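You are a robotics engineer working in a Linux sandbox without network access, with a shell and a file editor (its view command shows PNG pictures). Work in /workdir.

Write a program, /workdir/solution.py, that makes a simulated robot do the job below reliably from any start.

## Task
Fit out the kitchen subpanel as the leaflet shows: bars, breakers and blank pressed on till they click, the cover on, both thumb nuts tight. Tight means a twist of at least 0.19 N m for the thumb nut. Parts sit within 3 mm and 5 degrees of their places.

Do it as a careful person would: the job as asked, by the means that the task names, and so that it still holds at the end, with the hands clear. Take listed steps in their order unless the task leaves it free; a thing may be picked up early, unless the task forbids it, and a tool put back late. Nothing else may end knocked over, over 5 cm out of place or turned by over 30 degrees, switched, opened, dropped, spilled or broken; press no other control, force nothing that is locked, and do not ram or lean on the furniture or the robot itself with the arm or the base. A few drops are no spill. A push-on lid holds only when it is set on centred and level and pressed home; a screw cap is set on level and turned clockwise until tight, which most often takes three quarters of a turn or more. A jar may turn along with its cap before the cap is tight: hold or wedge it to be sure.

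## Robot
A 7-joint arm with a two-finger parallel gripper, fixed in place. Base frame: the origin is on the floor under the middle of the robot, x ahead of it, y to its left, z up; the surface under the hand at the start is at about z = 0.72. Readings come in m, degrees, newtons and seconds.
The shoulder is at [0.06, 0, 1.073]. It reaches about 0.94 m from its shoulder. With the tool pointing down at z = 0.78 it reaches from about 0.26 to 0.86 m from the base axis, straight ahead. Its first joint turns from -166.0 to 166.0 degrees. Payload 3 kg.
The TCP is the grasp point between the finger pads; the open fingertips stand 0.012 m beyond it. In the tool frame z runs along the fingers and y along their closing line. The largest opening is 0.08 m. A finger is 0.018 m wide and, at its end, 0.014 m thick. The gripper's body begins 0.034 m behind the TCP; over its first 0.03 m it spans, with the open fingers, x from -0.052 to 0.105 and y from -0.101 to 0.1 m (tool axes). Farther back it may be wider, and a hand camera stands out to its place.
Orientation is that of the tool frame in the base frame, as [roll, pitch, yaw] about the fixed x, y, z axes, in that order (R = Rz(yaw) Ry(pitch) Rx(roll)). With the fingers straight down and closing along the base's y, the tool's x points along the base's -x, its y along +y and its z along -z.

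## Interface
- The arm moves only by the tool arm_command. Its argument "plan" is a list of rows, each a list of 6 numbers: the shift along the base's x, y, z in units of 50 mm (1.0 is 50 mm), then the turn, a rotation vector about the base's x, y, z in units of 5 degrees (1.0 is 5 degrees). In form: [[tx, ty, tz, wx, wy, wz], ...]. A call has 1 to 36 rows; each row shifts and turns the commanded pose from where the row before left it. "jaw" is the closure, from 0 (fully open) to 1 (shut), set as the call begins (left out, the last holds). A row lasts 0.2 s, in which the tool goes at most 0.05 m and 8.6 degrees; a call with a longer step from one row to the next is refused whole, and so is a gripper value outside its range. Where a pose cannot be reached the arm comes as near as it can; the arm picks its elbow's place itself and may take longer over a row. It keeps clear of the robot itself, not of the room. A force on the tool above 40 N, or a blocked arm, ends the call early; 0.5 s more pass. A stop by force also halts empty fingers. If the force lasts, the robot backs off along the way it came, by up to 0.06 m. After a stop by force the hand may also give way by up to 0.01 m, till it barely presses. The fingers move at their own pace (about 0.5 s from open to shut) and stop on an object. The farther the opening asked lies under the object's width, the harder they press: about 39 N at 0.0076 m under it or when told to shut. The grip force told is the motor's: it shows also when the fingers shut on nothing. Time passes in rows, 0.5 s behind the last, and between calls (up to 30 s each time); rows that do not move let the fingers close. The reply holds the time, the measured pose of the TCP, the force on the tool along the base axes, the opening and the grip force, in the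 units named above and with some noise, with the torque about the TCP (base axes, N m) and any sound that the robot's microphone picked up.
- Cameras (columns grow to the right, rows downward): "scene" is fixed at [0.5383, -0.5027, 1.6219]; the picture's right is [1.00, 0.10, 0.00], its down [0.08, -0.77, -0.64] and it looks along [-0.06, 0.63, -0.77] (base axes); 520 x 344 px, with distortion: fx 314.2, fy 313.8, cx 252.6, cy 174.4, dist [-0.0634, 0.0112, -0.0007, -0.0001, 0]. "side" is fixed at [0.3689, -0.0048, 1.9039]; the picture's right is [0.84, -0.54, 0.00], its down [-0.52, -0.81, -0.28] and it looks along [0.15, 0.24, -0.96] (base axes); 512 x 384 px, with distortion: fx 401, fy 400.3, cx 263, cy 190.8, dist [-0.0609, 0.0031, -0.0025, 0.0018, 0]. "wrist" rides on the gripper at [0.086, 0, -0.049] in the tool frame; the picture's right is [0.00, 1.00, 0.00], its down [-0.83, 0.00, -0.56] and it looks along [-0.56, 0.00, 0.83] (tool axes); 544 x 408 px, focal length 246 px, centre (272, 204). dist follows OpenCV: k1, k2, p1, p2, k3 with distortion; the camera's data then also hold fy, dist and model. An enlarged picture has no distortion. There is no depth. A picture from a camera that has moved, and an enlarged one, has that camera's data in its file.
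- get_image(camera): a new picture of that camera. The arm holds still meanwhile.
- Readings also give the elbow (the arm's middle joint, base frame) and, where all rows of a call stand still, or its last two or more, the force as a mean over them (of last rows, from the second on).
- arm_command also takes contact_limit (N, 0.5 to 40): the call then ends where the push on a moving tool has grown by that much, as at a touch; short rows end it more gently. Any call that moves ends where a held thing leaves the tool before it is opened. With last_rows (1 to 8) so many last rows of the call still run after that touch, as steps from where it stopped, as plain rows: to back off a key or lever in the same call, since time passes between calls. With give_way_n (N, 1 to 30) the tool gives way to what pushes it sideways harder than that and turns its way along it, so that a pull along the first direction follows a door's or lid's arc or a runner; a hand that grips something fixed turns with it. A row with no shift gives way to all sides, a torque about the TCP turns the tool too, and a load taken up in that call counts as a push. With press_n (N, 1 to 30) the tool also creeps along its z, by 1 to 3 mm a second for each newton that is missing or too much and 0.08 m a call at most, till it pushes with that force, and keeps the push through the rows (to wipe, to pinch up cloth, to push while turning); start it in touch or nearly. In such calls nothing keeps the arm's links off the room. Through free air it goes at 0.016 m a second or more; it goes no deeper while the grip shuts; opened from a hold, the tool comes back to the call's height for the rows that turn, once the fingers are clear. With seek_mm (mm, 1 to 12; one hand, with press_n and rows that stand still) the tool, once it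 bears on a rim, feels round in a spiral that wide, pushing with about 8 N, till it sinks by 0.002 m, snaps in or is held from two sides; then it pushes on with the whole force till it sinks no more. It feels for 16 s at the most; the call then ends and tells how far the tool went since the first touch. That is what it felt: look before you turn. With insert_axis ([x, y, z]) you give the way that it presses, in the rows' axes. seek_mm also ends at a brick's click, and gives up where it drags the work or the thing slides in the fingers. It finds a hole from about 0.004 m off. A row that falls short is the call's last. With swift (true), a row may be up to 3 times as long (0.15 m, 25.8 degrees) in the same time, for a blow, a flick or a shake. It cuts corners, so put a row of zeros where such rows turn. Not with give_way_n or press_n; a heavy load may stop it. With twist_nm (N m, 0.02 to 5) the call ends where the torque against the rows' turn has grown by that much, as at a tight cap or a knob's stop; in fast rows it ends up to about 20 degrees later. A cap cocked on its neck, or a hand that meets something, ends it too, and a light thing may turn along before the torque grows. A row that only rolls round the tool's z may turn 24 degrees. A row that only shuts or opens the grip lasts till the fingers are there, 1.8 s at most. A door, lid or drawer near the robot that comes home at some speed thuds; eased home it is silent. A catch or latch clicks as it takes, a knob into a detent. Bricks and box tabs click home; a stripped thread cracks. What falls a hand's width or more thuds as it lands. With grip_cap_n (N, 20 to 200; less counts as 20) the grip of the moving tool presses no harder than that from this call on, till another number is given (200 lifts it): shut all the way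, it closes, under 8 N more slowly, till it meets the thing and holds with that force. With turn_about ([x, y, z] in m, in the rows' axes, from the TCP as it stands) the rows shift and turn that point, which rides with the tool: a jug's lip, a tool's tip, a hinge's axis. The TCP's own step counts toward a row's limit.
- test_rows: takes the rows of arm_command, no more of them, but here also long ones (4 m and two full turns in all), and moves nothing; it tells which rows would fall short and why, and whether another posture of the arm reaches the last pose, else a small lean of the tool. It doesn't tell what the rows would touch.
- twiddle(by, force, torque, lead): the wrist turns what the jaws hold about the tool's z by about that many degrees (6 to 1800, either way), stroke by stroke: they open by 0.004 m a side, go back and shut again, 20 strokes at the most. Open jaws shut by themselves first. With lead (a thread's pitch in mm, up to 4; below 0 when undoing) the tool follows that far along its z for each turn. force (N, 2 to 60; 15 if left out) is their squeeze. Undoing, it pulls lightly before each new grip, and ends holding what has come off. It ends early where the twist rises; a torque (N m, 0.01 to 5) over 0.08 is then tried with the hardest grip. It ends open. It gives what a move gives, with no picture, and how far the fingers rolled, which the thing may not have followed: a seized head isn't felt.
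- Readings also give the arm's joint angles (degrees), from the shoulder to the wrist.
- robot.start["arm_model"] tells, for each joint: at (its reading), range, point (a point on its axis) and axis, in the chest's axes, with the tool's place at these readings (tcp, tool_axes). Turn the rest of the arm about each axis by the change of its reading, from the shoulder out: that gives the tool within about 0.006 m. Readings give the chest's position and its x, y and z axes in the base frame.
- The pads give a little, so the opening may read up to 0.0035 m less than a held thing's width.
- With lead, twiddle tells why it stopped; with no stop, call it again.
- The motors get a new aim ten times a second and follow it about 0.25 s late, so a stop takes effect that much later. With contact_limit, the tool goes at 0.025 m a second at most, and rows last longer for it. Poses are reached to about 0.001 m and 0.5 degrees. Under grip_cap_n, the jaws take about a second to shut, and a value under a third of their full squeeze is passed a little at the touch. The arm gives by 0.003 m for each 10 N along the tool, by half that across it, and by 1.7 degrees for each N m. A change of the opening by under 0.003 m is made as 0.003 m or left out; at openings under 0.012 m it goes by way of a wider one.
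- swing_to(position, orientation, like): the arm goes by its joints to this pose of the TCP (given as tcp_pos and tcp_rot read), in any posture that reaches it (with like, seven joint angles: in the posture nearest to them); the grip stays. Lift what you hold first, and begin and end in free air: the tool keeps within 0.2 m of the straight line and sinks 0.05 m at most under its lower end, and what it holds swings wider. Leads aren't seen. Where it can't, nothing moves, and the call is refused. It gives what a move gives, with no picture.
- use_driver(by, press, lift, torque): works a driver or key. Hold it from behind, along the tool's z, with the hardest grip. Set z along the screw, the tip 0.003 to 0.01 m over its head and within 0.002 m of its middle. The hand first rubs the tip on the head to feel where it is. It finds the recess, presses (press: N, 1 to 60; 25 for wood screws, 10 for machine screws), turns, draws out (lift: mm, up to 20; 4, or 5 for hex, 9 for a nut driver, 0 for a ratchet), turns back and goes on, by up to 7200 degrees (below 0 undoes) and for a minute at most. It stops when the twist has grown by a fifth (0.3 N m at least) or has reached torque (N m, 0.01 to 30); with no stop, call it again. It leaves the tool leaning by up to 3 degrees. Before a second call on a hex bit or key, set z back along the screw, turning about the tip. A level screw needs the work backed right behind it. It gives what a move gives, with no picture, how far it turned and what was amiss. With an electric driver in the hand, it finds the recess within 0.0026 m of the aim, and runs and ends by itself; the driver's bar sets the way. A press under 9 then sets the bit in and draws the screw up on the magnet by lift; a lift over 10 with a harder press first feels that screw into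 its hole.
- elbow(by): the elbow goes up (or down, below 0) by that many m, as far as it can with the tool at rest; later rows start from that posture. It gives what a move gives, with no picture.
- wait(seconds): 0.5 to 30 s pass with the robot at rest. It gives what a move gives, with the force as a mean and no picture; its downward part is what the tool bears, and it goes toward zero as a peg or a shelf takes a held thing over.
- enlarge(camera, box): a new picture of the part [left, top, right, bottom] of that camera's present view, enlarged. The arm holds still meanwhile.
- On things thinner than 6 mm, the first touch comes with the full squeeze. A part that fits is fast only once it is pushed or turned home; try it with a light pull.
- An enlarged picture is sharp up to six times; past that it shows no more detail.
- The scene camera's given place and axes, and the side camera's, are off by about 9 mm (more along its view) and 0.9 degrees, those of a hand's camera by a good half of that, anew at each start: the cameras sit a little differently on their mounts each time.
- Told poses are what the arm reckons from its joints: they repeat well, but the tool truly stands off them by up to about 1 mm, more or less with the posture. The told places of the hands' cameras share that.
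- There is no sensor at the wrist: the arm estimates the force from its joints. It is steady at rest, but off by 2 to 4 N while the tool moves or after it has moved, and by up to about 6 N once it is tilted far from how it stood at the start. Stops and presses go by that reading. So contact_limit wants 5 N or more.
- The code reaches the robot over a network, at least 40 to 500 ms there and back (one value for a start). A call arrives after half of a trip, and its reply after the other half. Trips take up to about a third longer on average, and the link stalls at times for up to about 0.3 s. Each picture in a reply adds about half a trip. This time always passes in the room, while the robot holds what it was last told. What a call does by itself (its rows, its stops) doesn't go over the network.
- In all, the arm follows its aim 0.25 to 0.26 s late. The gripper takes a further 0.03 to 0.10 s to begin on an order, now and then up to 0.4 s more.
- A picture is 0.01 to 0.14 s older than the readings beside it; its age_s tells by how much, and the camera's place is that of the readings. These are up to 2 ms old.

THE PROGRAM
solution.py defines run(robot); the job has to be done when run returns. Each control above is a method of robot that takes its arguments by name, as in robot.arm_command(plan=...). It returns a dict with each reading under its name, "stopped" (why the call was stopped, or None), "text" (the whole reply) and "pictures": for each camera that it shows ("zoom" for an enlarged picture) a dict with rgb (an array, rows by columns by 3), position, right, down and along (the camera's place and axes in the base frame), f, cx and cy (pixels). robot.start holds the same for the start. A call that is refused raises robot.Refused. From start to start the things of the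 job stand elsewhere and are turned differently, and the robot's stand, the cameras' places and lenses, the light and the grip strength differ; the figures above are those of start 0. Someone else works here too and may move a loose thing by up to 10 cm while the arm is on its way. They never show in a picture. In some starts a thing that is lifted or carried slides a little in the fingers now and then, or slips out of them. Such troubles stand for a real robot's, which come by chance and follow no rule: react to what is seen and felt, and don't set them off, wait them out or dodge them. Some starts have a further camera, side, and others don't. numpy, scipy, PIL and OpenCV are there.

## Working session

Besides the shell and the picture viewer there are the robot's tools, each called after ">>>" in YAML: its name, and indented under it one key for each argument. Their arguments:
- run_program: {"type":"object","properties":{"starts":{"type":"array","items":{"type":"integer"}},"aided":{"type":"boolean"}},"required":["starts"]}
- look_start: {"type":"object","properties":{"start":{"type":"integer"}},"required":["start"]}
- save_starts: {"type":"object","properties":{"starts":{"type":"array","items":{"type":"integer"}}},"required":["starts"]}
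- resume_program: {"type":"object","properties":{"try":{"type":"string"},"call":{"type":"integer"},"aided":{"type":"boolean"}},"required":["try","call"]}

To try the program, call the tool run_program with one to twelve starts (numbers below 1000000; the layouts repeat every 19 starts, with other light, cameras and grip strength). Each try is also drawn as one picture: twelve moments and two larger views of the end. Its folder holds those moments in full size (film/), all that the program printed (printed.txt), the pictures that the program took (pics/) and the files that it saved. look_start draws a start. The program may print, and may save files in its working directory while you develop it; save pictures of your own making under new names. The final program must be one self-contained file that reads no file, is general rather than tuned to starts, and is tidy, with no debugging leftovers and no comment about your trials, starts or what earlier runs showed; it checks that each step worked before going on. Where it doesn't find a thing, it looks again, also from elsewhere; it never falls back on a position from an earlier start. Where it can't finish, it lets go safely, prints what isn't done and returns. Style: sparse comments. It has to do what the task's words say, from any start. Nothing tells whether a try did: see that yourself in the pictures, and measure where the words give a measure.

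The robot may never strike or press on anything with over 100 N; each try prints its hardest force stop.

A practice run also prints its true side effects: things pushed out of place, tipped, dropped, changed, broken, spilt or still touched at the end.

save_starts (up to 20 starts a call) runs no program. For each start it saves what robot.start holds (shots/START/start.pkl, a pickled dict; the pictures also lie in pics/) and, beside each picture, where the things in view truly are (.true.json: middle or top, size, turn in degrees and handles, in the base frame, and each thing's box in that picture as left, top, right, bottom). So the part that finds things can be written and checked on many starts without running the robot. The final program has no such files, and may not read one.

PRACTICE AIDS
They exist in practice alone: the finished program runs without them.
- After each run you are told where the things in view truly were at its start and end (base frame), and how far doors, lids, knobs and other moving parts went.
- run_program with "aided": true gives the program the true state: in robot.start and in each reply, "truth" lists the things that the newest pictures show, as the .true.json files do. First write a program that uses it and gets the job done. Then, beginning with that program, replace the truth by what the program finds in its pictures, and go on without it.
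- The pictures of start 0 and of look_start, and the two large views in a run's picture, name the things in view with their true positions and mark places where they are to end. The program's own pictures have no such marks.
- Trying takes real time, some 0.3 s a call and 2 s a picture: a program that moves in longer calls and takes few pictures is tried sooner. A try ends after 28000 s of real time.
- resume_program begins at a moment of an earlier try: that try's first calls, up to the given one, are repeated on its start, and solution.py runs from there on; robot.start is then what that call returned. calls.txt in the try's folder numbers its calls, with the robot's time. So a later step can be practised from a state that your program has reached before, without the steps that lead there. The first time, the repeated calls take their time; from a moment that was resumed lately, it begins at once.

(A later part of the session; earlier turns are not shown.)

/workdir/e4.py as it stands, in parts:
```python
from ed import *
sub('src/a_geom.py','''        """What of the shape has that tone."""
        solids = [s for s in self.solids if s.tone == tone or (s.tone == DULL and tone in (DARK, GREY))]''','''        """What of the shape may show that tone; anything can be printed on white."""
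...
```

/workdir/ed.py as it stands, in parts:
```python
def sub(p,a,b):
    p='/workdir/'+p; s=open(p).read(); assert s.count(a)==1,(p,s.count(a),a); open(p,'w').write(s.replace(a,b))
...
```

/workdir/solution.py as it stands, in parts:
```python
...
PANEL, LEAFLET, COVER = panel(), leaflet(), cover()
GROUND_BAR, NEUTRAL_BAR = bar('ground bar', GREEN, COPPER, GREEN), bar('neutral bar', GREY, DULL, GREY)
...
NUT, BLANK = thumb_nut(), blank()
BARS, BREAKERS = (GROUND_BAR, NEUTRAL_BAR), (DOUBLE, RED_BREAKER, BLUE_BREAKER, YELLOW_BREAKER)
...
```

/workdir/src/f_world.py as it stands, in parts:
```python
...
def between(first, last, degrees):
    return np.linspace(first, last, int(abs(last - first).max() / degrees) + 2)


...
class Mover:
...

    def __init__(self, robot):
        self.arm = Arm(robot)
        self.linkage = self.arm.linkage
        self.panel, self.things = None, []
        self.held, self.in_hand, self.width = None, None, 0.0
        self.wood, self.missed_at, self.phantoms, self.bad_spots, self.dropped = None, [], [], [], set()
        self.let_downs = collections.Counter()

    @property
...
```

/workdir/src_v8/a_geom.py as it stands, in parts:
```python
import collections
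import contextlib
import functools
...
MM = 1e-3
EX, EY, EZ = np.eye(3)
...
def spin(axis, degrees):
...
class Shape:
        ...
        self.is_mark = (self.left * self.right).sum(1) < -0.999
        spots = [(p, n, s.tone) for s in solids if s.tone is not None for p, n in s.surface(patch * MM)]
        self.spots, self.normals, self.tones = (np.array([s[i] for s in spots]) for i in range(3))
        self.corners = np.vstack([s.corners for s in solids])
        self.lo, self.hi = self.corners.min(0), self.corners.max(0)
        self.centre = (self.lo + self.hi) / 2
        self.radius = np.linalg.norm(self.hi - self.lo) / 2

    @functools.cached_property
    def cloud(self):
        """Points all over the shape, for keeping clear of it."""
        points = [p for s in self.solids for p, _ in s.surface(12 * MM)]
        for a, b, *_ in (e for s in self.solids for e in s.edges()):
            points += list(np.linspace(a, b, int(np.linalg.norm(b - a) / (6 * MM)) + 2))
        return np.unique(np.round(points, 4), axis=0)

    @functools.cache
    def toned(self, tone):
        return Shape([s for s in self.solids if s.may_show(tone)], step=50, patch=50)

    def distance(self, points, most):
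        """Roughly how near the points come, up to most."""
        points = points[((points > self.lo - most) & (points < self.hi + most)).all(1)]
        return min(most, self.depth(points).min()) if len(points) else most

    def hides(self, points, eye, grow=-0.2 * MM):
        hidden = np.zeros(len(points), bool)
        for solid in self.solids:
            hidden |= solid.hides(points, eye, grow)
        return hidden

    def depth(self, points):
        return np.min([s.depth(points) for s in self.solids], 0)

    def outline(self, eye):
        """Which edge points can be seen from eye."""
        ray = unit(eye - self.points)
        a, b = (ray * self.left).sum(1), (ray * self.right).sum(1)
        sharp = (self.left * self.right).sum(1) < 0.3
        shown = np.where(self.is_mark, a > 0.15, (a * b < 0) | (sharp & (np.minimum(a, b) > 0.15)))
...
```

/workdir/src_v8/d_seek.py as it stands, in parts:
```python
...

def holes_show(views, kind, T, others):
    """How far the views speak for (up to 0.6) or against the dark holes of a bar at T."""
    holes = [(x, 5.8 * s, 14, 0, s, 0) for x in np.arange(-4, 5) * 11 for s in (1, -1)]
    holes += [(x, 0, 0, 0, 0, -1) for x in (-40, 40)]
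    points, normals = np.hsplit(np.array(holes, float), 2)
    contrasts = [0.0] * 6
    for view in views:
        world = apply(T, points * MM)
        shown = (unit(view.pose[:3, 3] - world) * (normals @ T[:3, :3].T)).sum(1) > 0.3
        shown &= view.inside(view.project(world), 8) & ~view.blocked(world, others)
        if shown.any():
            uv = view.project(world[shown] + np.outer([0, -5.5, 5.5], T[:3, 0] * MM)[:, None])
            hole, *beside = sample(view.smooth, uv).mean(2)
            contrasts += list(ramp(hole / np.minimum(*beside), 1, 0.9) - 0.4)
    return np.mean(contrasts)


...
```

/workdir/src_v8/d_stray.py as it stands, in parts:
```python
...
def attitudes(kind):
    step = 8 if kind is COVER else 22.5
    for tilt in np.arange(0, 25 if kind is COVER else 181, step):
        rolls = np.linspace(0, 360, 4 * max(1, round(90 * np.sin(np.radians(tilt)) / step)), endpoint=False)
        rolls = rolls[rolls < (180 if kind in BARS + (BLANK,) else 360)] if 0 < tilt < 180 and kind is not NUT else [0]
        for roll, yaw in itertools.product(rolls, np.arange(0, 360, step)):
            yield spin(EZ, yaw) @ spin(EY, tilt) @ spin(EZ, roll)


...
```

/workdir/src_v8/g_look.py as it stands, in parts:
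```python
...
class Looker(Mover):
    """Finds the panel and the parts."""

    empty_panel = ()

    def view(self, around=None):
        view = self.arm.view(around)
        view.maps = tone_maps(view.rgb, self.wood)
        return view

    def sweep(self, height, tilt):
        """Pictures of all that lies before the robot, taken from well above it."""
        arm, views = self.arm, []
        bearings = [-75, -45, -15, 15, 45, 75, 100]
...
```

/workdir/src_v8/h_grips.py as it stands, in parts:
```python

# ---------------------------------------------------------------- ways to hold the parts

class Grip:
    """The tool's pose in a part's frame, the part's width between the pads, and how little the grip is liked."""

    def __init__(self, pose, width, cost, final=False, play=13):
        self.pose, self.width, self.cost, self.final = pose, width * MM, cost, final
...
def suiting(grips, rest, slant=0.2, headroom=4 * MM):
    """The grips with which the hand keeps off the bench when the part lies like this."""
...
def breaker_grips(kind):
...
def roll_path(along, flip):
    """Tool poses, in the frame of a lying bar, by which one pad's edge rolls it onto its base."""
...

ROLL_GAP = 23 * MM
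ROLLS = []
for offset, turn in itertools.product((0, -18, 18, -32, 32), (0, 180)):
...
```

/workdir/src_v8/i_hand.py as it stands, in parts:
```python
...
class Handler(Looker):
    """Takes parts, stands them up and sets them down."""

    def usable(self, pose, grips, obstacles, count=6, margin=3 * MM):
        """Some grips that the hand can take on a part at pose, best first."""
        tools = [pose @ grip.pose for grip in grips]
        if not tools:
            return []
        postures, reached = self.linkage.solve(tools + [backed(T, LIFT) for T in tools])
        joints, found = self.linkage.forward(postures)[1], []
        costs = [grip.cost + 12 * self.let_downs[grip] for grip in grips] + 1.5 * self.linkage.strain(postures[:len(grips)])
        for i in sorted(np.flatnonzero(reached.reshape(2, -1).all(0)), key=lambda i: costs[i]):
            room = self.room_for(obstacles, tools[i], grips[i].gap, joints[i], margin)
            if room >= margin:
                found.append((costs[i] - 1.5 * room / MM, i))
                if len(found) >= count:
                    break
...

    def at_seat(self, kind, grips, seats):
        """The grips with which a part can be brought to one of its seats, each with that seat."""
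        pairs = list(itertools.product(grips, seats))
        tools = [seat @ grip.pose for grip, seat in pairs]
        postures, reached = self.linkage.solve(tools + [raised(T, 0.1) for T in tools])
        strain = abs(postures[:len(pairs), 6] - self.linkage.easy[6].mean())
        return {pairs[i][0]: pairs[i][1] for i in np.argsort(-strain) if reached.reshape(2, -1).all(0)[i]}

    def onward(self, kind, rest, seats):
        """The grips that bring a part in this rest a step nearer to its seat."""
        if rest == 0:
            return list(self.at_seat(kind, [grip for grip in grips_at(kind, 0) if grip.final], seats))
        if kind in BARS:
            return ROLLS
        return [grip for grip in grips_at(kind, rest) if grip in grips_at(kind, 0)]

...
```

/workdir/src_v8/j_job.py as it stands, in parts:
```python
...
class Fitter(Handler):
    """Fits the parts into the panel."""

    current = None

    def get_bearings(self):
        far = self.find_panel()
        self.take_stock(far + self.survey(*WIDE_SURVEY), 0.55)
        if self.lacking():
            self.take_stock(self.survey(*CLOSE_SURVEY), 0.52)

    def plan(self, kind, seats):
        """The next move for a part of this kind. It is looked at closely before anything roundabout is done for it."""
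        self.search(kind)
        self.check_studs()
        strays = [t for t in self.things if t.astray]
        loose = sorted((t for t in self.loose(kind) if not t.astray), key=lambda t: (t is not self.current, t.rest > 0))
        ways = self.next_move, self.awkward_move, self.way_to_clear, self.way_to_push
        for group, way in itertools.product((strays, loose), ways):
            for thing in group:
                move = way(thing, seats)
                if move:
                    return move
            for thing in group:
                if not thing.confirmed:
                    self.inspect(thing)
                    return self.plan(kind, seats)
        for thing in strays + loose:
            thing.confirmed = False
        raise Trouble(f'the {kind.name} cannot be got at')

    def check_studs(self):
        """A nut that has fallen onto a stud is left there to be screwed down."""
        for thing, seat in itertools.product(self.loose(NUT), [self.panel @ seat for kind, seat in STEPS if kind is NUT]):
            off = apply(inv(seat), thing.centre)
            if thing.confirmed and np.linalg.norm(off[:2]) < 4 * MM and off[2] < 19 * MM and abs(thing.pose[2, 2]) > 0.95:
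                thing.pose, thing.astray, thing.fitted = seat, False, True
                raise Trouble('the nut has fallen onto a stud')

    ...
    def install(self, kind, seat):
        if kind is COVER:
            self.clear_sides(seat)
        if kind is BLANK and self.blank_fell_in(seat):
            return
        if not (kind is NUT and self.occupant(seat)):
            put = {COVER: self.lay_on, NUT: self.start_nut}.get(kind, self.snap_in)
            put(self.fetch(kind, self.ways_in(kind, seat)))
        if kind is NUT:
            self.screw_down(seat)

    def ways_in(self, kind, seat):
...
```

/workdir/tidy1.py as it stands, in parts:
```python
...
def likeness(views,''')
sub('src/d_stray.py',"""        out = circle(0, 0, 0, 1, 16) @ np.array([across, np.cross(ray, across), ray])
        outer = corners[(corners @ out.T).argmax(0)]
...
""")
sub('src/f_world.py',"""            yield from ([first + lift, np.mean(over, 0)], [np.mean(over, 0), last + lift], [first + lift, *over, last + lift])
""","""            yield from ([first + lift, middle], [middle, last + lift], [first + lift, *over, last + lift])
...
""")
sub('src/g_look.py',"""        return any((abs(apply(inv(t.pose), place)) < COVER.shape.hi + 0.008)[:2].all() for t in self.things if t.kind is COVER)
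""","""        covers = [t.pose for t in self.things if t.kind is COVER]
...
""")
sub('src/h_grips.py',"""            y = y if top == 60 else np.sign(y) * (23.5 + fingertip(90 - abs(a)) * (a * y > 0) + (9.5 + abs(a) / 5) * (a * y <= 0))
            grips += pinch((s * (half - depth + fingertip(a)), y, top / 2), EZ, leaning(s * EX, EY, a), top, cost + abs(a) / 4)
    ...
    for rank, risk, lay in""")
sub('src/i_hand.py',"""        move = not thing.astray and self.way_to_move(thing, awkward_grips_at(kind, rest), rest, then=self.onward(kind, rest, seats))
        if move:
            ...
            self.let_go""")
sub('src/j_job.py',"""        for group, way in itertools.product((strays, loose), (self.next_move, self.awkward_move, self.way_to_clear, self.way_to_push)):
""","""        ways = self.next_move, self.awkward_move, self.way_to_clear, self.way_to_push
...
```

```bash
cd /workdir && cp -r src src_v9 && python3 - <<'EOF'
from ed import *
sub('src/a_geom.py',"import collections\n",'''"""Fits out the kitchen subpanel: bars, breakers, cover, thumb nuts and blank, found with the wrist camera."""

import collections
''')
sub('src/j_job.py',"""        self.check_studs()
""","""        if kind is NUT:
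            self.check_studs()
""")
sub('src/j_job.py',"""    current = None

""","""    def __init__(self, robot):
        super().__init__(robot)
        self.current = None
        self.local = None  # the panel's pose as last seen from close by

""")
sub('src/f_world.py',"""        self.held, self.in_hand, self.width = None, None, 0.0
        self.wood, self.missed_at, self.phantoms, self.bad_spots, self.dropped = None, [], [], [], set()
        self.let_downs = collections.Counter()
""","""        self.held, self.in_hand, self.width = None, None, 0.0
""")
sub('src/g_look.py',"""    empty_panel = ()

""","""    def __init__(self, robot):
        super().__init__(robot)
        self.wood, self.empty_panel = None, []
        self.missed_at, self.phantoms, self.dropped = [], [], set()

""")
sub('src/i_hand.py','''sets them down."""

''','''sets them down."""

    def __init__(self, robot):
        super().__init__(robot)
        self.grip = self.lay = None
        self.bad_spots, self.let_downs = [], collections.Counter()

''')
between('src/h_grips.py',"ROLL_GAP = 23 * MM\n","@functools.cache\ndef awkward_grips_at",'''@functools.cache
def rolls():
    """The ways to roll a lying bar, each told as a grip."""
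    grips = []
    for offset, flip in itertools.product((0, -18, 18, -32, 32), (0, 180)):
        path = roll_path(offset * MM, flip)
        grips.append(Grip(path[7], ROLL_GAP / MM, abs(offset) / 2))
        grips[-1].path = path
    return grips


@functools.cache
def usual_grips(kind):
    makers = {NUT: nut_grips, BLANK: blank_grips, COVER: cover_grips, GROUND_BAR: bar_grips, NEUTRAL_BAR: bar_grips}
    return makers[kind]() if kind in makers else breaker_grips(kind)


@functools.cache
def grips_at(kind, rest):
    """The grips that can be taken on a part in one of its rests."""
    return sorted(suiting(usual_grips(kind), kind.rests[rest]), key=lambda grip: grip.cost)


''')
sub('src/h_grips.py',"""# ---------------------------------------------------------------- ways to hold the parts

""","""# ---------------------------------------------------------------- ways to hold the parts

ROLL_GAP = 23 * MM


""")
sub('src/i_hand.py',"return ROLLS","return rolls()")
sub('src/d_stray.py',"""        rolls = np.linspace(0, 360, 4 * max(1, round(90 * np.sin(np.radians(tilt)) / step)), endpoint=False)
        rolls = rolls[rolls < (180 if kind in BARS + (BLANK,) else 360)] if 0 < tilt < 180 and kind is not NUT else [0]
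        for roll, yaw in itertools.product(rolls, np.arange(0, 360, step)):
            yield spin(EZ, yaw) @ spin(EY, tilt) @ spin(EZ, roll)
""","""        turns = np.linspace(0, 360, 4 * max(1, round(90 * np.sin(np.radians(tilt)) / step)), endpoint=False)
        turns = turns[turns < (180 if kind in BARS + (BLANK,) else 360)] if 0 < tilt < 180 and kind is not NUT else [0]
        for turn, yaw in itertools.product(turns, np.arange(0, 360, step)):
            yield spin(EZ, yaw) @ spin(EY, tilt) @ spin(EZ, turn)
""")
EOF
./build.sh; python3 - <<'EOF'
import ast,re,builtins,symtable
src=open('/workdir/solution.py').read(); tree=ast.parse(src)
names=[n.name for n in ast.walk(tree) if isinstance(n,(ast.FunctionDef,ast.ClassDef))]
names+=[t.id for n in tree.body if isinstance(n,ast.Assign) for x in n.targets for t in ast.walk(x) if isinstance(t,ast.Name)]
names+=[n.attr for n in ast.walk(tree) if isinstance(n,ast.Attribute) and isinstance(n.ctx,ast.Store)]
print('used once:',sorted({n for n in names if len(re.findall(r'\b'+n+r'\b',src))<2}))
loads={n.attr for n in ast.walk(tree) if isinstance(n,ast.Attribute) and isinstance(n.ctx,ast.Load)}
print('attrs never read:',{n.attr for n in ast.walk(tree) if isinstance(n,ast.Attribute) and isinstance(n.ctx,ast.Store)}-loads)
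for f in ast.walk(tree):
    if isinstance(f,ast.FunctionDef):
        st={n.id for n in ast.walk(f) if isinstance(n,ast.Name) and isinstance(n.ctx,ast.Store)}|{a.arg for a in f.args.args}
        ld={n.id for n in ast.walk(f) if isinstance(n,ast.Name) and isinstance(n.ctx,ast.Load)}
        if st-ld-{'_','self'}: print(f.name,st-ld-{'_','self'})
import solution
def walk(t):
    for s in t.get_symbols():
        if s.is_global() and s.is_referenced() and not hasattr(solution,s.get_name()) and not hasattr(builtins,s.get_name()): print('undefined',t.get_name(),s.get_name())
    for c in t.get_children(): walk(c)
walk(symtable.symtable(src,'s','exec'))
print([ (r.width,r.gap,r.cost) for r in solution.rolls()][:3])
EOF
grep -n "open(\|pickle\|sleep\|truth\|aided" solution.py; grep -n "#" solution.py | grep -v -- "-----"; awk 'length>124' solution.py | wc -l
```

```text
2513 solution.py
used once: []
attrs never read: set()
holes_show {'kind'}
at_seat {'kind'}
undefined top z
undefined top r
undefined top y
undefined top kind
undefined top seat
undefined top solid
[(0.023, 0.036000000000000004, 0.0), (0.023, 0.036000000000000004, 0.0), (0.023, 0.036000000000000004, 9.0)]
576:    if kind is NEUTRAL_BAR:  # its sides mirror the bench
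2095:        if kind is BLANK:  # black in black fingers: only its slide along them can be told
2180:        self.local = None  # the panel's pose as last seen from close by
0
```

```bash
cd /workdir && sed -i 's/holes_show(views, kind, /holes_show(views, /g' src/d_seek.py src/d_stray.py && sed -i 's/def at_seat(self, kind, /def at_seat(self, /; s/self\.at_seat(kind, /self.at_seat(/g' src/i_hand.py src/j_job.py && grep -n "holes_show\|at_seat" src/*.py && ./build.sh && cp solution.py final_v1.py && python3 -c "import solution" && md5sum solution.py
```

```text
src/d_seek.py:160:def holes_show(views, T, others):
src/d_seek.py:191:                   key=lambda f: f[0] + (0.25 * holes_show(views, f[1], others) if kind in BARS else 0))
src/d_stray.py:162:            score += 0.3 * holes_show(views, T, self.others)
src/i_hand.py:41:    def at_seat(self, grips, seats):
src/i_hand.py:52:            return list(self.at_seat([grip for grip in grips_at(kind, 0) if grip.final], seats))
src/j_job.py:83:                return inv(self.panel) @ self.at_seat([grip], seats)[grip]
src/j_job.py:262:        *_, grip = self.at_seat([grip for grip in grips_at(kind, 0) if grip.final], [pose])
2513 solution.py
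e3254750aedf2ddd4188f34601ebd1c8  solution.py
```

>>> run_program:
  starts: [2001,2002,2003,2004,2005,2006,2007,2008,2009,2010,2011,2012]

```text
start 2001: the program ran to its end; ended at 1366 s after 756 calls; force stops 0; side effects: none; picture: runs/042_start2001/film.png
truly, at the start (base frame, m): subpanel cover middle [0.883, 0.058, 0.737], turned 81.0 degrees; neutral bar middle [0.218, 0.635, 0.728], turned -127.0 degrees; ground bar middle [0.259, 0.54, 0.728], turned 99.0 degrees; double breaker middle [0.421, 0.539, 0.745], turned 178.0 degrees; red breaker middle [0.593, 0.471, 0.732], turned 30.0 degrees; blue breaker middle [0.385, 0.66, 0.732], turned -157.0 degrees; yellow breaker middle [0.199, 0.4, 0.732], turned 59.0 degrees; yellow breaker middle [0.39, 0.387, 0.754], turned -52.0 degrees; red breaker middle [0.115, 0.544, 0.732], turned 30.0 degrees; blue breaker middle [0.293, 0.333, 0.732], turned 177.0 degrees; thumb nut middle [0.413, 0.159, 0.728], turned -144.0 degrees; thumb nut middle [0.361, 0.434, 0.728], turned -122.0 degrees; filler blank middle [0.418, 0.795, 0.732], turned 139.0 degrees
truly, at the end (base frame, m): subpanel cover middle [0.544, 0.261, 0.805], turned 135.0 degrees; neutral bar middle [0.595, 0.313, 0.746], turned -45.0 degrees; ground bar middle [0.494, 0.211, 0.746], turned 135.0 degrees; double breaker middle [0.481, 0.325, 0.776], turned -45.0 degrees; red breaker middle [0.508, 0.298, 0.776], turned -45.0 degrees; blue breaker middle [0.526, 0.28, 0.776], turned -45.0 degrees; yellow breaker middle [0.581, 0.225, 0.776], turned -45.0 degrees; yellow breaker middle [0.563, 0.243, 0.776], turned -45.0 degrees; red breaker middle [0.599, 0.207, 0.776], turned -45.0 degrees; blue breaker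 middle [0.617, 0.189, 0.776], turned -45.0 degrees; thumb nut middle [0.447, 0.359, 0.799], turned 149.0 degrees; thumb nut middle [0.642, 0.164, 0.799], turned 7.0 degrees; filler blank middle [0.544, 0.261, 0.799], turned 135.0 degrees
Trouble: the ground bar is not where it was.
Trouble: the double breaker slipped out.
The subpanel is fitted out.

start 2002: the program ran to its end; ended at 1268 s after 758 calls; force stops 0; side effects: none; picture: runs/042_start2002/film.png
truly, at the start (base frame, m): subpanel cover middle [0.814, -0.093, 0.737], turned 35.0 degrees; neutral bar middle [0.198, 0.527, 0.728], turned -47.0 degrees; ground bar middle [0.161, 0.487, 0.728], turned -56.0 degrees; double breaker middle [0.351, 0.654, 0.745], turned 44.0 degrees; red breaker middle [0.117, 0.405, 0.732], turned -166.0 degrees; blue breaker middle [0.31, 0.533, 0.732], turned 133.0 degrees; yellow breaker middle [0.342, 0.368, 0.732], turned 70.0 degrees; yellow breaker middle [0.417, 0.479, 0.732], turned -58.0 degrees; red breaker middle [0.254, 0.277, 0.732], turned -78.0 degrees; blue breaker middle [0.457, 0.404, 0.732], turned 161.0 degrees; thumb nut middle [0.655, 0.038, 0.728], turned 120.0 degrees; thumb nut middle [0.418, 0.323, 0.728], turned 139.0 degrees; filler blank middle [0.483, 0.618, 0.732], turned 22.0 degrees
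truly, at the end (base frame, m): subpanel cover middle [0.545, 0.19, 0.805], turned 135.0 degrees; neutral bar middle [0.595, 0.242, 0.746], turned -45.0 degrees; ground bar middle [0.494, 0.14, 0.746], turned -45.0 degrees; double breaker middle [0.481, 0.255, 0.776], turned -45.0 degrees; red breaker middle [0.599, 0.136, 0.776], turned -45.0 degrees; blue breaker middle [0.526, 0.209, 0.776], turned -45.0 degrees; yellow breaker middle [0.581, 0.154, 0.776], turned -45.0 degrees; yellow breaker middle [0.563, 0.173, 0.776], turned -45.0 degrees; red breaker middle [0.508, 0.227, 0.776], turned -45.0 degrees; blue breaker middle [0.617, 0.118, 0.776], turned -45.0 degrees; thumb nut middle [0.447, 0.288, 0.799], turned -28.0 degrees; thumb nut middle [0.642, 0.093, 0.799], turned -153.0 degrees; filler blank middle [0.545, 0.19, 0.799], turned 135.0 degrees
The subpanel is fitted out.

start 2003: the program ran to its end; ended at 1684 s after 885 calls; force stops 0; side effects: none; picture: runs/042_start2003/film.png
truly, at the start (base frame, m): subpanel cover middle [0.769, 0.06, 0.737], turned 27.0 degrees; neutral bar middle [0.295, 0.776, 0.728], turned 11.0 degrees; ground bar middle [0.207, 0.564, 0.728], turned 70.0 degrees; double breaker middle [0.327, 0.501, 0.745], turned 74.0 degrees; red breaker middle [0.559, 0.493, 0.732], turned 27.0 degrees; blue breaker middle [0.081, 0.424, 0.732], turned -131.0 degrees; yellow breaker middle [0.057, 0.627, 0.732], turned -23.0 degrees; yellow breaker middle [0.345, 0.631, 0.732], turned -169.0 degrees; red breaker middle [0.264, 0.294, 0.732], turned -24.0 degrees; blue breaker middle [0.256, 0.428, 0.732], turned 51.0 degrees; thumb nut middle [0.655, 0.346, 0.728], turned 7.0 degrees; thumb nut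 middle [0.184, 0.38, 0.728], turned -76.0 degrees; filler blank middle [0.148, 0.728, 0.732], turned -130.0 degrees
truly, at the end (base frame, m): subpanel cover middle [0.474, 0.332, 0.805], turned 135.0 degrees; neutral bar middle [0.525, 0.383, 0.746], turned -45.0 degrees; ground bar middle [0.423, 0.281, 0.746], turned 135.0 degrees; double breaker middle [0.41, 0.396, 0.776], turned -45.0 degrees; red breaker middle [0.529, 0.277, 0.776], turned -45.0 degrees; blue breaker middle [0.547, 0.259, 0.776], turned -45.0 degrees; yellow breaker middle [0.51, 0.296, 0.776], turned -45.0 degrees; yellow breaker middle [0.492, 0.314, 0.776], turned -45.0 degrees; red breaker middle [0.437, 0.369, 0.776], turned -45.0 degrees; blue breaker middle [0.456, 0.35, 0.776], turned -45.0 degrees; thumb nut middle [0.571, 0.235, 0.799], turned 91.0 degrees; thumb nut middle [0.376, 0.43, 0.799], turned -70.0 degrees; filler blank middle [0.474, 0.332, 0.799], turned -45.0 degrees
The subpanel is fitted out.

start 2004: the program ran to its end; ended at 1766 s after 1007 calls; force stops 0; side effects: none; picture: runs/042_start2004/film.png
truly, at the start (base frame, m): subpanel cover middle [0.909, 0.027, 0.737], turned 122.0 degrees; neutral bar middle [0.233, 0.43, 0.728], turned -41.0 degrees; ground bar middle [0.307, 0.49, 0.728], turned 72.0 degrees; double breaker middle [0.554, 0.524, 0.745], turned -57.0 degrees; red breaker middle [0.306, 0.635, 0.732], turned -143.0 degrees; blue breaker middle [0.534, 0.684, 0.732], turned 144.0 degrees; yellow breaker middle [0.397, 0.356, 0.732], turned -162.0 degrees; yellow breaker middle [0.461, 0.443, 0.732], turned -101.0 degrees; red breaker middle [0.417, 0.576, 0.732], turned -20.0 degrees; blue breaker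 middle [0.317, 0.388, 0.754], turned -41.0 degrees; thumb nut middle [0.562, 0.113, 0.728], turned 138.0 degrees; thumb nut middle [0.43, 0.209, 0.728], turned 118.0 degrees; filler blank middle [0.389, 0.715, 0.732], turned 136.0 degrees
truly, at the end (base frame, m): subpanel cover middle [0.616, 0.262, 0.805], turned -45.0 degrees; neutral bar middle [0.666, 0.313, 0.746], turned 135.0 degrees; ground bar middle [0.564, 0.211, 0.746], turned -45.0 degrees; double breaker middle [0.551, 0.325, 0.776], turned -45.0 degrees; red breaker middle [0.579, 0.298, 0.776], turned -45.0 degrees; blue breaker middle [0.688, 0.189, 0.776], turned -45.0 degrees; yellow breaker middle [0.634, 0.243, 0.775], turned -45.0 degrees; yellow breaker middle [0.652, 0.225, 0.776], turned -45.0 degrees; red breaker middle [0.67, 0.207, 0.776], turned -45.0 degrees; blue breaker middle [0.597, 0.28, 0.776], turned -45.0 degrees; thumb nut middle [0.518, 0.359, 0.799], turned -98.0 degrees; thumb nut middle [0.713, 0.164, 0.799], turned 13.0 degrees; filler blank middle [0.616, 0.262, 0.799], turned 134.0 degrees
Trouble: the arm did not arrive (stopped in row 2: the held thing left the tool; the commanded pose is now the measured one).
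Trouble: the yellow breaker slipped out.
Trouble: the arm did not arrive (the held thing left the tool; the commanded pose is now the measured one).
Trouble: the thumb nut slipped out.
Trouble: the thumb nut slipped out.
Trouble: the thumb nut is not where it was.
The subpanel is fitted out.

start 2005: the program ran to its end; ended at 653 s after 441 calls; force stops 0; side effects: none; picture: runs/042_start2005/film.png
truly, at the start (base frame, m): subpanel cover middle [0.678, 0.116, 0.737], turned -141.0 degrees; neutral bar middle [-0.062, 0.589, 0.728], turned -166.0 degrees; ground bar middle [0.05, 0.539, 0.73], turned 34.0 degrees; double breaker middle [0.506, 0.515, 0.745], turned 78.0 degrees; red breaker middle [0.291, 0.501, 0.754], turned -61.0 degrees; blue breaker middle [0.199, 0.506, 0.732], turned 160.0 degrees; yellow breaker middle [0.332, 0.675, 0.732], turned 38.0 degrees; yellow breaker middle [0.087, 0.718, 0.732], turned -80.0 degrees; red breaker middle [0.114, 0.445, 0.754], turned -41.0 degrees; blue breaker middle [0.17, 0.403, 0.732], turned 161.0 degrees; thumb nut middle [0.255, 0.231, 0.728], turned 11.0 degrees; thumb nut middle [0.363, 0.175, 0.728], turned 123.0 degrees; filler blank middle [0.216, 0.626, 0.732], turned 93.0 degrees
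truly, at the end (base frame, m): subpanel cover middle [0.678, 0.116, 0.737], turned -141.0 degrees; neutral bar middle [0.454, 0.383, 0.746], turned 135.0 degrees; ground bar middle [0.352, 0.281, 0.746], turned -45.0 degrees; double breaker middle [0.339, 0.396, 0.776], turned -45.0 degrees; red breaker middle [0.367, 0.369, 0.776], turned -45.0 degrees; blue breaker middle [0.199, 0.506, 0.732], turned 160.0 degrees; yellow breaker middle [0.332, 0.675, 0.732], turned 38.0 degrees; yellow breaker middle [0.087, 0.718, 0.732], turned -80.0 degrees; red breaker middle [0.114, 0.445, 0.754], turned -41.0 degrees; blue breaker middle [0.385, 0.351, 0.776], turned -45.0 degrees; thumb nut middle [0.255, 0.231, 0.728], turned 11.0 degrees; thumb nut middle [0.363, 0.175, 0.728], turned 123.0 degrees; filler blank middle [0.216, 0.626, 0.732], turned 93.0 degrees
Trouble: the ground bar is not where it was.
Trouble: the yellow breaker is not where it was.
Trouble: the yellow breaker is not where it was.
Trouble: the yellow breaker is not where it was.
Trouble: the yellow breaker is not where it was.
Trouble: the yellow breaker is not where it was.
Trouble: the yellow breaker is not where it was.
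Trouble: the yellow breaker is not where it was.
Trouble: the yellow breaker is not where it was.
Trouble: the yellow breaker is not where it was.
Trouble: the yellow breaker is not where it was.
Trouble: the yellow breaker is not where it was.
Trouble: the yellow breaker is not where it was.
Giving up: the yellow breaker is not where it was. Not fitted: yellow breaker, yellow breaker, red breaker, blue breaker, cover, thumb nut, thumb nut, blank.

start 2006: the program ran to its end; ended at 1431 s after 648 calls; force stops 9, the hardest at 69 N; side effects: none; picture: runs/042_start2006/film.png
truly, at the start (base frame, m): subpanel cover middle [0.777, 0.106, 0.737], turned 102.0 degrees; neutral bar middle [0.257, 0.717, 0.73], turned 49.0 degrees; ground bar middle [0.04, 0.645, 0.728], turned -68.0 degrees; double breaker middle [0.435, 0.536, 0.745], turned -109.0 degrees; red breaker middle [0.094, 0.74, 0.732], turned -28.0 degrees; blue breaker middle [-0.078, 0.618, 0.732], turned 172.0 degrees; yellow breaker middle [0.201, 0.473, 0.732], turned -17.0 degrees; yellow breaker middle [0.0, 0.514, 0.732], turned -12.0 degrees; red breaker middle [0.307, 0.617, 0.732], turned -55.0 degrees; blue breaker middle [0.127, 0.566, 0.732], turned 151.0 degrees; thumb nut middle [0.089, 0.486, 0.728], turned -150.0 degrees; thumb nut middle [0.22, 0.289, 0.728], turned -61.0 degrees; filler blank middle [0.315, 0.82, 0.732], turned -129.0 degrees
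truly, at the end (base frame, m): subpanel cover middle [0.777, 0.106, 0.737], turned 102.0 degrees; neutral bar middle [0.454, 0.383, 0.746], turned -45.0 degrees; ground bar middle [0.352, 0.281, 0.746], turned -45.0 degrees; double breaker middle [0.339, 0.396, 0.776], turned -45.0 degrees; red breaker middle [0.098, 0.737, 0.732], turned -29.0 degrees; blue breaker middle [0.385, 0.351, 0.776], turned -45.0 degrees; yellow breaker middle [0.202, 0.476, 0.732], turned -16.0 degrees; yellow breaker middle [0.421, 0.314, 0.776], turned -45.0 degrees; red breaker middle [0.367, 0.369, 0.776], turned -45.0 degrees; blue breaker middle [0.126, 0.568, 0.732], turned 152.0 degrees; thumb nut middle [0.089, 0.486, 0.728], turned -150.0 degrees; thumb nut middle [0.22, 0.289, 0.728], turned -61.0 degrees; filler blank middle [0.315, 0.82, 0.732], turned -129.0 degrees
Trouble: the arm did not arrive (stopped in row 3: the held thing left the tool; the commanded pose is now the measured one).
Trouble: the arm did not arrive (the held thing left the tool; the commanded pose is now the measured one).
Trouble: the red breaker slipped out.
Trouble: the blue breaker slipped out.
Trouble: the yellow breaker slipped out.
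Trouble: the yellow breaker met something over its place.
Trouble: the yellow breaker met something over its place.
Trouble: the arm did not arrive (stopped in row 2: the held thing left the tool; the commanded pose is now the measured one).
Trouble: the yellow breaker slipped out.
Trouble: the hand met something.
Trouble: the hand met something.
Trouble: the hand met something.
Trouble: the hand met something.
Trouble: the arm did not arrive (stopped in row 2: the force on the tool passed its limit at 50 N (the readings are from after the stop); the commanded pose is now the measured one).
Trouble: the arm did not arrive (stopped in row 2: the force on the tool passed its limit at 69 N (the readings are from after the stop); the commanded pose is now the measured one).
Trouble: the hand met something.
Trouble: the hand met something.
Trouble: the hand met something.
Trouble: the hand met something.
Trouble: the hand met something.
Trouble: the hand met something.
Giving up: the hand met something. Not fitted: yellow breaker, yellow breaker, red breaker, blue breaker, cover, thumb nut, thumb nut, blank.

start 2007: the program ran to its end; ended at 1409 s after 859 calls; force stops 0; side effects: none; picture: runs/042_start2007/film.png
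truly, at the start (base frame, m): subpanel cover middle [0.747, 0.124, 0.737], turned 128.0 degrees; neutral bar middle [0.445, 0.632, 0.728], turned 83.0 degrees; ground bar middle [0.248, 0.613, 0.728], turned -48.0 degrees; double breaker middle [0.343, 0.513, 0.745], turned 139.0 degrees; red breaker middle [0.547, 0.489, 0.732], turned 72.0 degrees; blue breaker middle [0.135, 0.585, 0.732], turned 75.0 degrees; yellow breaker middle [0.204, 0.384, 0.732], turned 150.0 degrees; yellow breaker middle [0.173, 0.752, 0.732], turned -108.0 degrees; red breaker middle [0.009, 0.622, 0.732], turned -126.0 degrees; blue breaker middle [0.215, 0.473, 0.732], turned -25.0 degrees; thumb nut middle [0.397, 0.181, 0.728], turned -16.0 degrees; thumb nut middle [0.277, 0.298, 0.728], turned 139.0 degrees; filler blank middle [0.425, 0.755, 0.732], turned -155.0 degrees
truly, at the end (base frame, m): subpanel cover middle [0.473, 0.333, 0.805], turned 135.0 degrees; neutral bar middle [0.525, 0.383, 0.746], turned 135.0 degrees; ground bar middle [0.423, 0.281, 0.746], turned -45.0 degrees; double breaker middle [0.41, 0.396, 0.776], turned -45.0 degrees; red breaker middle [0.437, 0.369, 0.776], turned -45.0 degrees; blue breaker middle [0.547, 0.259, 0.776], turned -45.0 degrees; yellow breaker middle [0.492, 0.314, 0.776], turned -45.0 degrees; yellow breaker middle [0.51, 0.296, 0.776], turned -45.0 degrees; red breaker middle [0.528, 0.278, 0.776], turned -45.0 degrees; blue breaker middle [0.456, 0.351, 0.776], turned -45.0 degrees; thumb nut middle [0.571, 0.235, 0.799], turned -85.0 degrees; thumb nut middle [0.376, 0.43, 0.799], turned 4.0 degrees; filler blank middle [0.473, 0.333, 0.799], turned 135.0 degrees
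The subpanel is fitted out.

start 2008: the program ran to its end; ended at 3291 s after 1945 calls; force stops 0; side effects: none; picture: runs/042_start2008/film.png
truly, at the start (base frame, m): subpanel cover middle [0.773, 0.028, 0.737], turned -155.0 degrees; neutral bar middle [0.3, 0.696, 0.728], turned 46.0 degrees; ground bar middle [0.231, 0.517, 0.728], turned 78.0 degrees; double breaker middle [0.405, 0.576, 0.745], turned 146.0 degrees; red breaker middle [0.474, 0.485, 0.732], turned -75.0 degrees; blue breaker middle [0.215, 0.317, 0.732], turned 145.0 degrees; yellow breaker middle [0.566, 0.374, 0.754], turned -122.0 degrees; yellow breaker middle [0.286, 0.223, 0.732], turned 64.0 degrees; red breaker middle [0.116, 0.438, 0.732], turned -142.0 degrees; blue breaker middle [0.154, 0.581, 0.732], turned 167.0 degrees; thumb nut middle [0.346, 0.156, 0.728], turned 140.0 degrees; thumb nut middle [0.291, 0.363, 0.728], turned 78.0 degrees; filler blank middle [0.097, 0.659, 0.732], turned -116.0 degrees
truly, at the end (base frame, m): subpanel cover middle [0.773, 0.028, 0.737], turned -155.0 degrees; neutral bar middle [0.511, 0.303, 0.745], turned 134.0 degrees; ground bar middle [0.423, 0.211, 0.746], turned -45.0 degrees; double breaker middle [0.405, 0.576, 0.745], turned 146.0 degrees; red breaker middle [0.474, 0.485, 0.732], turned -75.0 degrees; blue breaker middle [0.215, 0.317, 0.732], turned 145.0 degrees; yellow breaker middle [0.566, 0.374, 0.754], turned -122.0 degrees; yellow breaker middle [0.286, 0.223, 0.732], turned 64.0 degrees; red breaker middle [0.116, 0.438, 0.732], turned -142.0 degrees; blue breaker middle [0.154, 0.581, 0.732], turned 167.0 degrees; thumb nut middle [0.346, 0.156, 0.728], turned 140.0 degrees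; thumb nut middle [0.291, 0.363, 0.728], turned 78.0 degrees; filler blank middle [0.097, 0.659, 0.732], turned -116.0 degrees
Trouble: the neutral bar met something over its place.
Trouble: the neutral bar is not to be found.
Trouble: the neutral bar is not to be found.
Trouble: the neutral bar is not to be found.
Trouble: the neutral bar is not to be found.
Trouble: the neutral bar is not to be found.
Trouble: the neutral bar is not to be found.
Trouble: the neutral bar is not to be found.
Trouble: the neutral bar is not to be found.
Trouble: the neutral bar is not to be found.
Trouble: the neutral bar is not to be found.
Trouble: the neutral bar is not to be found.
Giving up: the neutral bar is not to be found. Not fitted: neutral bar, double breaker, red breaker, blue breaker, yellow breaker, yellow breaker, red breaker, blue breaker, cover, thumb nut, thumb nut, blank.

start 2009: the program ran to its end; ended at 1901 s after 1057 calls; force stops 1, the hardest at 40 N; side effects: none; picture: runs/042_start2009/film.png
truly, at the start (base frame, m): subpanel cover middle [0.202, -0.522, 0.737], turned -168.0 degrees; neutral bar middle [0.891, -0.021, 0.728], turned 164.0 degrees; ground bar middle [0.589, 0.094, 0.728], turned -135.0 degrees; double breaker middle [0.402, -0.11, 0.745], turned -21.0 degrees; red breaker middle [0.705, 0.147, 0.732], turned 169.0 degrees; blue breaker middle [0.73, -0.263, 0.732], turned 136.0 degrees; yellow breaker middle [0.737, -0.007, 0.732], turned 48.0 degrees; yellow breaker middle [0.668, -0.109, 0.732], turned 15.0 degrees; red breaker middle [0.819, 0.096, 0.732], turned -157.0 degrees; blue breaker middle [0.458, 0.007, 0.732], turned 119.0 degrees; thumb nut middle [0.275, -0.248, 0.728], turned -99.0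 degrees; thumb nut middle [0.547, -0.08, 0.728], turned -144.0 degrees; filler blank middle [0.596, 0.02, 0.732], turned -52.0 degrees
truly, at the end (base frame, m): subpanel cover middle [0.474, -0.262, 0.805], turned -135.0 degrees; neutral bar middle [0.525, -0.313, 0.746], turned 45.0 degrees; ground bar middle [0.423, -0.211, 0.746], turned -135.0 degrees; double breaker middle [0.538, -0.198, 0.776], turned -135.0 degrees; red breaker middle [0.51, -0.225, 0.776], turned -135.0 degrees; blue breaker middle [0.492, -0.243, 0.776], turned -135.0 degrees; yellow breaker middle [0.456, -0.28, 0.776], turned -135.0 degrees; yellow breaker middle [0.437, -0.298, 0.776], turned -135.0 degrees; red breaker middle [0.419, -0.316, 0.776], turned -135.0 degrees; blue breaker middle [0.401, -0.335, 0.776], turned -135.0 degrees; thumb nut middle [0.376, -0.359, 0.799], turned 21.0 degrees; thumb nut middle [0.571, -0.164, 0.799], turned -162.0 degrees; filler blank middle [0.474, -0.262, 0.799], turned -135.0 degrees
Trouble: the arm did not arrive (stopped in row 3: the held thing left the tool; the commanded pose is now the measured one).
Trouble: the double breaker is not to be found.
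Trouble: the double breaker is not to be found.
Trouble: the arm did not arrive (the held thing left the tool; the commanded pose is now the measured one).
Trouble: the blue breaker slipped out.
The subpanel is fitted out.

start 2010: the program ran to its end; ended at 1473 s after 836 calls; force stops 0; side effects: none; picture: runs/042_start2010/film.png
truly, at the start (base frame, m): subpanel cover middle [0.509, -0.239, 0.737], turned -165.0 degrees; neutral bar middle [0.507, 0.554, 0.728], turned -102.0 degrees; ground bar middle [0.405, 0.474, 0.728], turned 97.0 degrees; double breaker middle [0.764, 0.244, 0.745], turned 23.0 degrees; red breaker middle [0.689, 0.507, 0.732], turned -43.0 degrees; blue breaker middle [0.485, 0.315, 0.732], turned 112.0 degrees; yellow breaker middle [0.416, 0.611, 0.732], turned 168.0 degrees; yellow breaker middle [0.473, 0.425, 0.732], turned 4.0 degrees; red breaker middle [0.646, 0.303, 0.732], turned -85.0 degrees; blue breaker middle [0.321, 0.405, 0.732], turned -157.0 degrees; thumb nut middle [0.374, 0.239, 0.728], turned 72.0 degrees; thumb nut middle [0.385, 0.129, 0.728], turned -74.0 degrees; filler blank middle [0.617, 0.389, 0.732], turned -146.0 degrees
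truly, at the end (base frame, m): subpanel cover middle [0.52, 0.1, 0.805], turned -90.0 degrees; neutral bar middle [0.592, 0.1, 0.746], turned -90.0 degrees; ground bar middle [0.448, 0.1, 0.746], turned 90.0 degrees; double breaker middle [0.52, 0.19, 0.776], turned -90.0 degrees; red breaker middle [0.52, 0.023, 0.776], turned -90.0 degrees; blue breaker middle [0.52, 0.126, 0.776], turned -90.0 degrees; yellow breaker middle [0.52, 0.048, 0.776], turned -90.0 degrees; yellow breaker middle [0.52, 0.074, 0.776], turned -90.0 degrees; red breaker middle [0.52, 0.152, 0.776], turned -90.0 degrees; blue breaker middle [0.52, -0.003, 0.776], turned -90.0 degrees; thumb nut middle [0.52, -0.038, 0.799], turned 127.0 degrees; thumb nut middle [0.52, 0.238, 0.799], turned 49.0 degrees; filler blank middle [0.52, 0.1, 0.799], turned -89.0 degrees
Trouble: the blue breaker slipped out.
Trouble: the arm did not arrive (the held thing left the tool; the commanded pose is now the measured one).
The subpanel is fitted out.

start 2011: the program ran to its end; ended at 1461 s after 837 calls; force stops 0; side effects: none; picture: runs/042_start2011/film.png
truly, at the start (base frame, m): subpanel cover middle [0.586, 0.213, 0.737], turned 40.0 degrees; neutral bar middle [0.21, 0.692, 0.728], turned 114.0 degrees; ground bar middle [0.136, 0.823, 0.728], turned 50.0 degrees; double breaker middle [0.308, 0.784, 0.745], turned 61.0 degrees; red breaker middle [0.365, 0.643, 0.732], turned 141.0 degrees; blue breaker middle [-0.025, 0.465, 0.732], turned -126.0 degrees; yellow breaker middle [0.1, 0.389, 0.732], turned -8.0 degrees; yellow breaker middle [0.116, 0.636, 0.732], turned 30.0 degrees; red breaker middle [-0.082, 0.634, 0.732], turned 178.0 degrees; blue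 breaker middle [0.056, 0.534, 0.732], turned -85.0 degrees; thumb nut middle [0.333, 0.173, 0.728], turned -70.0 degrees; thumb nut middle [0.207, 0.318, 0.728], turned -35.0 degrees; filler blank middle [0.022, 0.728, 0.732], turned -78.0 degrees
truly, at the end (base frame, m): subpanel cover middle [0.333, 0.403, 0.805], turned 135.0 degrees; neutral bar middle [0.383, 0.454, 0.746], turned 135.0 degrees; ground bar middle [0.282, 0.352, 0.746], turned 135.0 degrees; double breaker middle [0.269, 0.467, 0.776], turned -45.0 degrees; red breaker middle [0.296, 0.439, 0.776], turned -45.0 degrees; blue breaker middle [0.405, 0.33, 0.776], turned -45.0 degrees; yellow breaker middle [0.369, 0.366, 0.776], turned -45.0 degrees; yellow breaker middle [0.351, 0.385, 0.776], turned -45.0 degrees; red breaker middle [0.387, 0.348, 0.776], turned -45.0 degrees; blue breaker middle [0.314, 0.421, 0.776], turned -45.0 degrees; thumb nut middle [0.235, 0.501, 0.799], turned 74.0 degrees; thumb nut middle [0.43, 0.305, 0.799], turned 65.0 degrees; filler blank middle [0.333, 0.403, 0.799], turned -45.0 degrees
The subpanel is fitted out.

start 2012: the program ran to its end; ended at 1420 s after 814 calls; force stops 0; side effects: none; picture: runs/042_start2012/film.png
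truly, at the start (base frame, m): subpanel cover middle [0.494, -0.428, 0.737], turned 78.0 degrees; neutral bar middle [0.404, 0.213, 0.728], turned 62.0 degrees; ground bar middle [0.539, 0.44, 0.728], turned 108.0 degrees; double breaker middle [0.845, 0.147, 0.745], turned 5.0 degrees; red breaker middle [0.393, 0.347, 0.732], turned -40.0 degrees; blue breaker middle [0.716, 0.141, 0.732], turned 169.0 degrees; yellow breaker middle [0.383, 0.461, 0.732], turned -100.0 degrees; yellow breaker middle [0.638, 0.159, 0.732], turned -102.0 degrees; red breaker middle [0.636, 0.327, 0.732], turned 147.0 degrees; blue breaker middle [0.36, 0.061, 0.732], turned 3.0 degrees; thumb nut middle [0.368, -0.109, 0.728], turned 64.0 degrees; thumb nut middle [0.335, 0.166, 0.728], turned -101.0 degrees; filler blank middle [0.526, 0.178, 0.732], turned -134.0 degrees
truly, at the end (base frame, m): subpanel cover middle [0.52, -0.05, 0.805], turned 90.0 degrees; neutral bar middle [0.592, -0.05, 0.746], turned 90.0 degrees; ground bar middle [0.448, -0.05, 0.746], turned 90.0 degrees; double breaker middle [0.52, 0.04, 0.776], turned -90.0 degrees; red breaker middle [0.52, -0.127, 0.776], turned -91.0 degrees; blue breaker middle [0.52, -0.024, 0.776], turned -90.0 degrees; yellow breaker middle [0.52, -0.101, 0.776], turned -90.0 degrees; yellow breaker middle [0.52, -0.076, 0.776], turned -90.0 degrees; red breaker middle [0.52, 0.002, 0.776], turned -90.0 degrees; blue breaker middle [0.52, -0.153, 0.776], turned -90.0 degrees; thumb nut middle [0.52, 0.088, 0.799], turned -64.0 degrees; thumb nut middle [0.52, -0.188, 0.799], turned 141.0 degrees; filler blank middle [0.52, -0.05, 0.799], turned -90.0 degrees; subpanel leaflet middle [0.852, -0.178, 0.853], turned -85.0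 degrees
Trouble: there is no free way.
The subpanel is fitted out.
```

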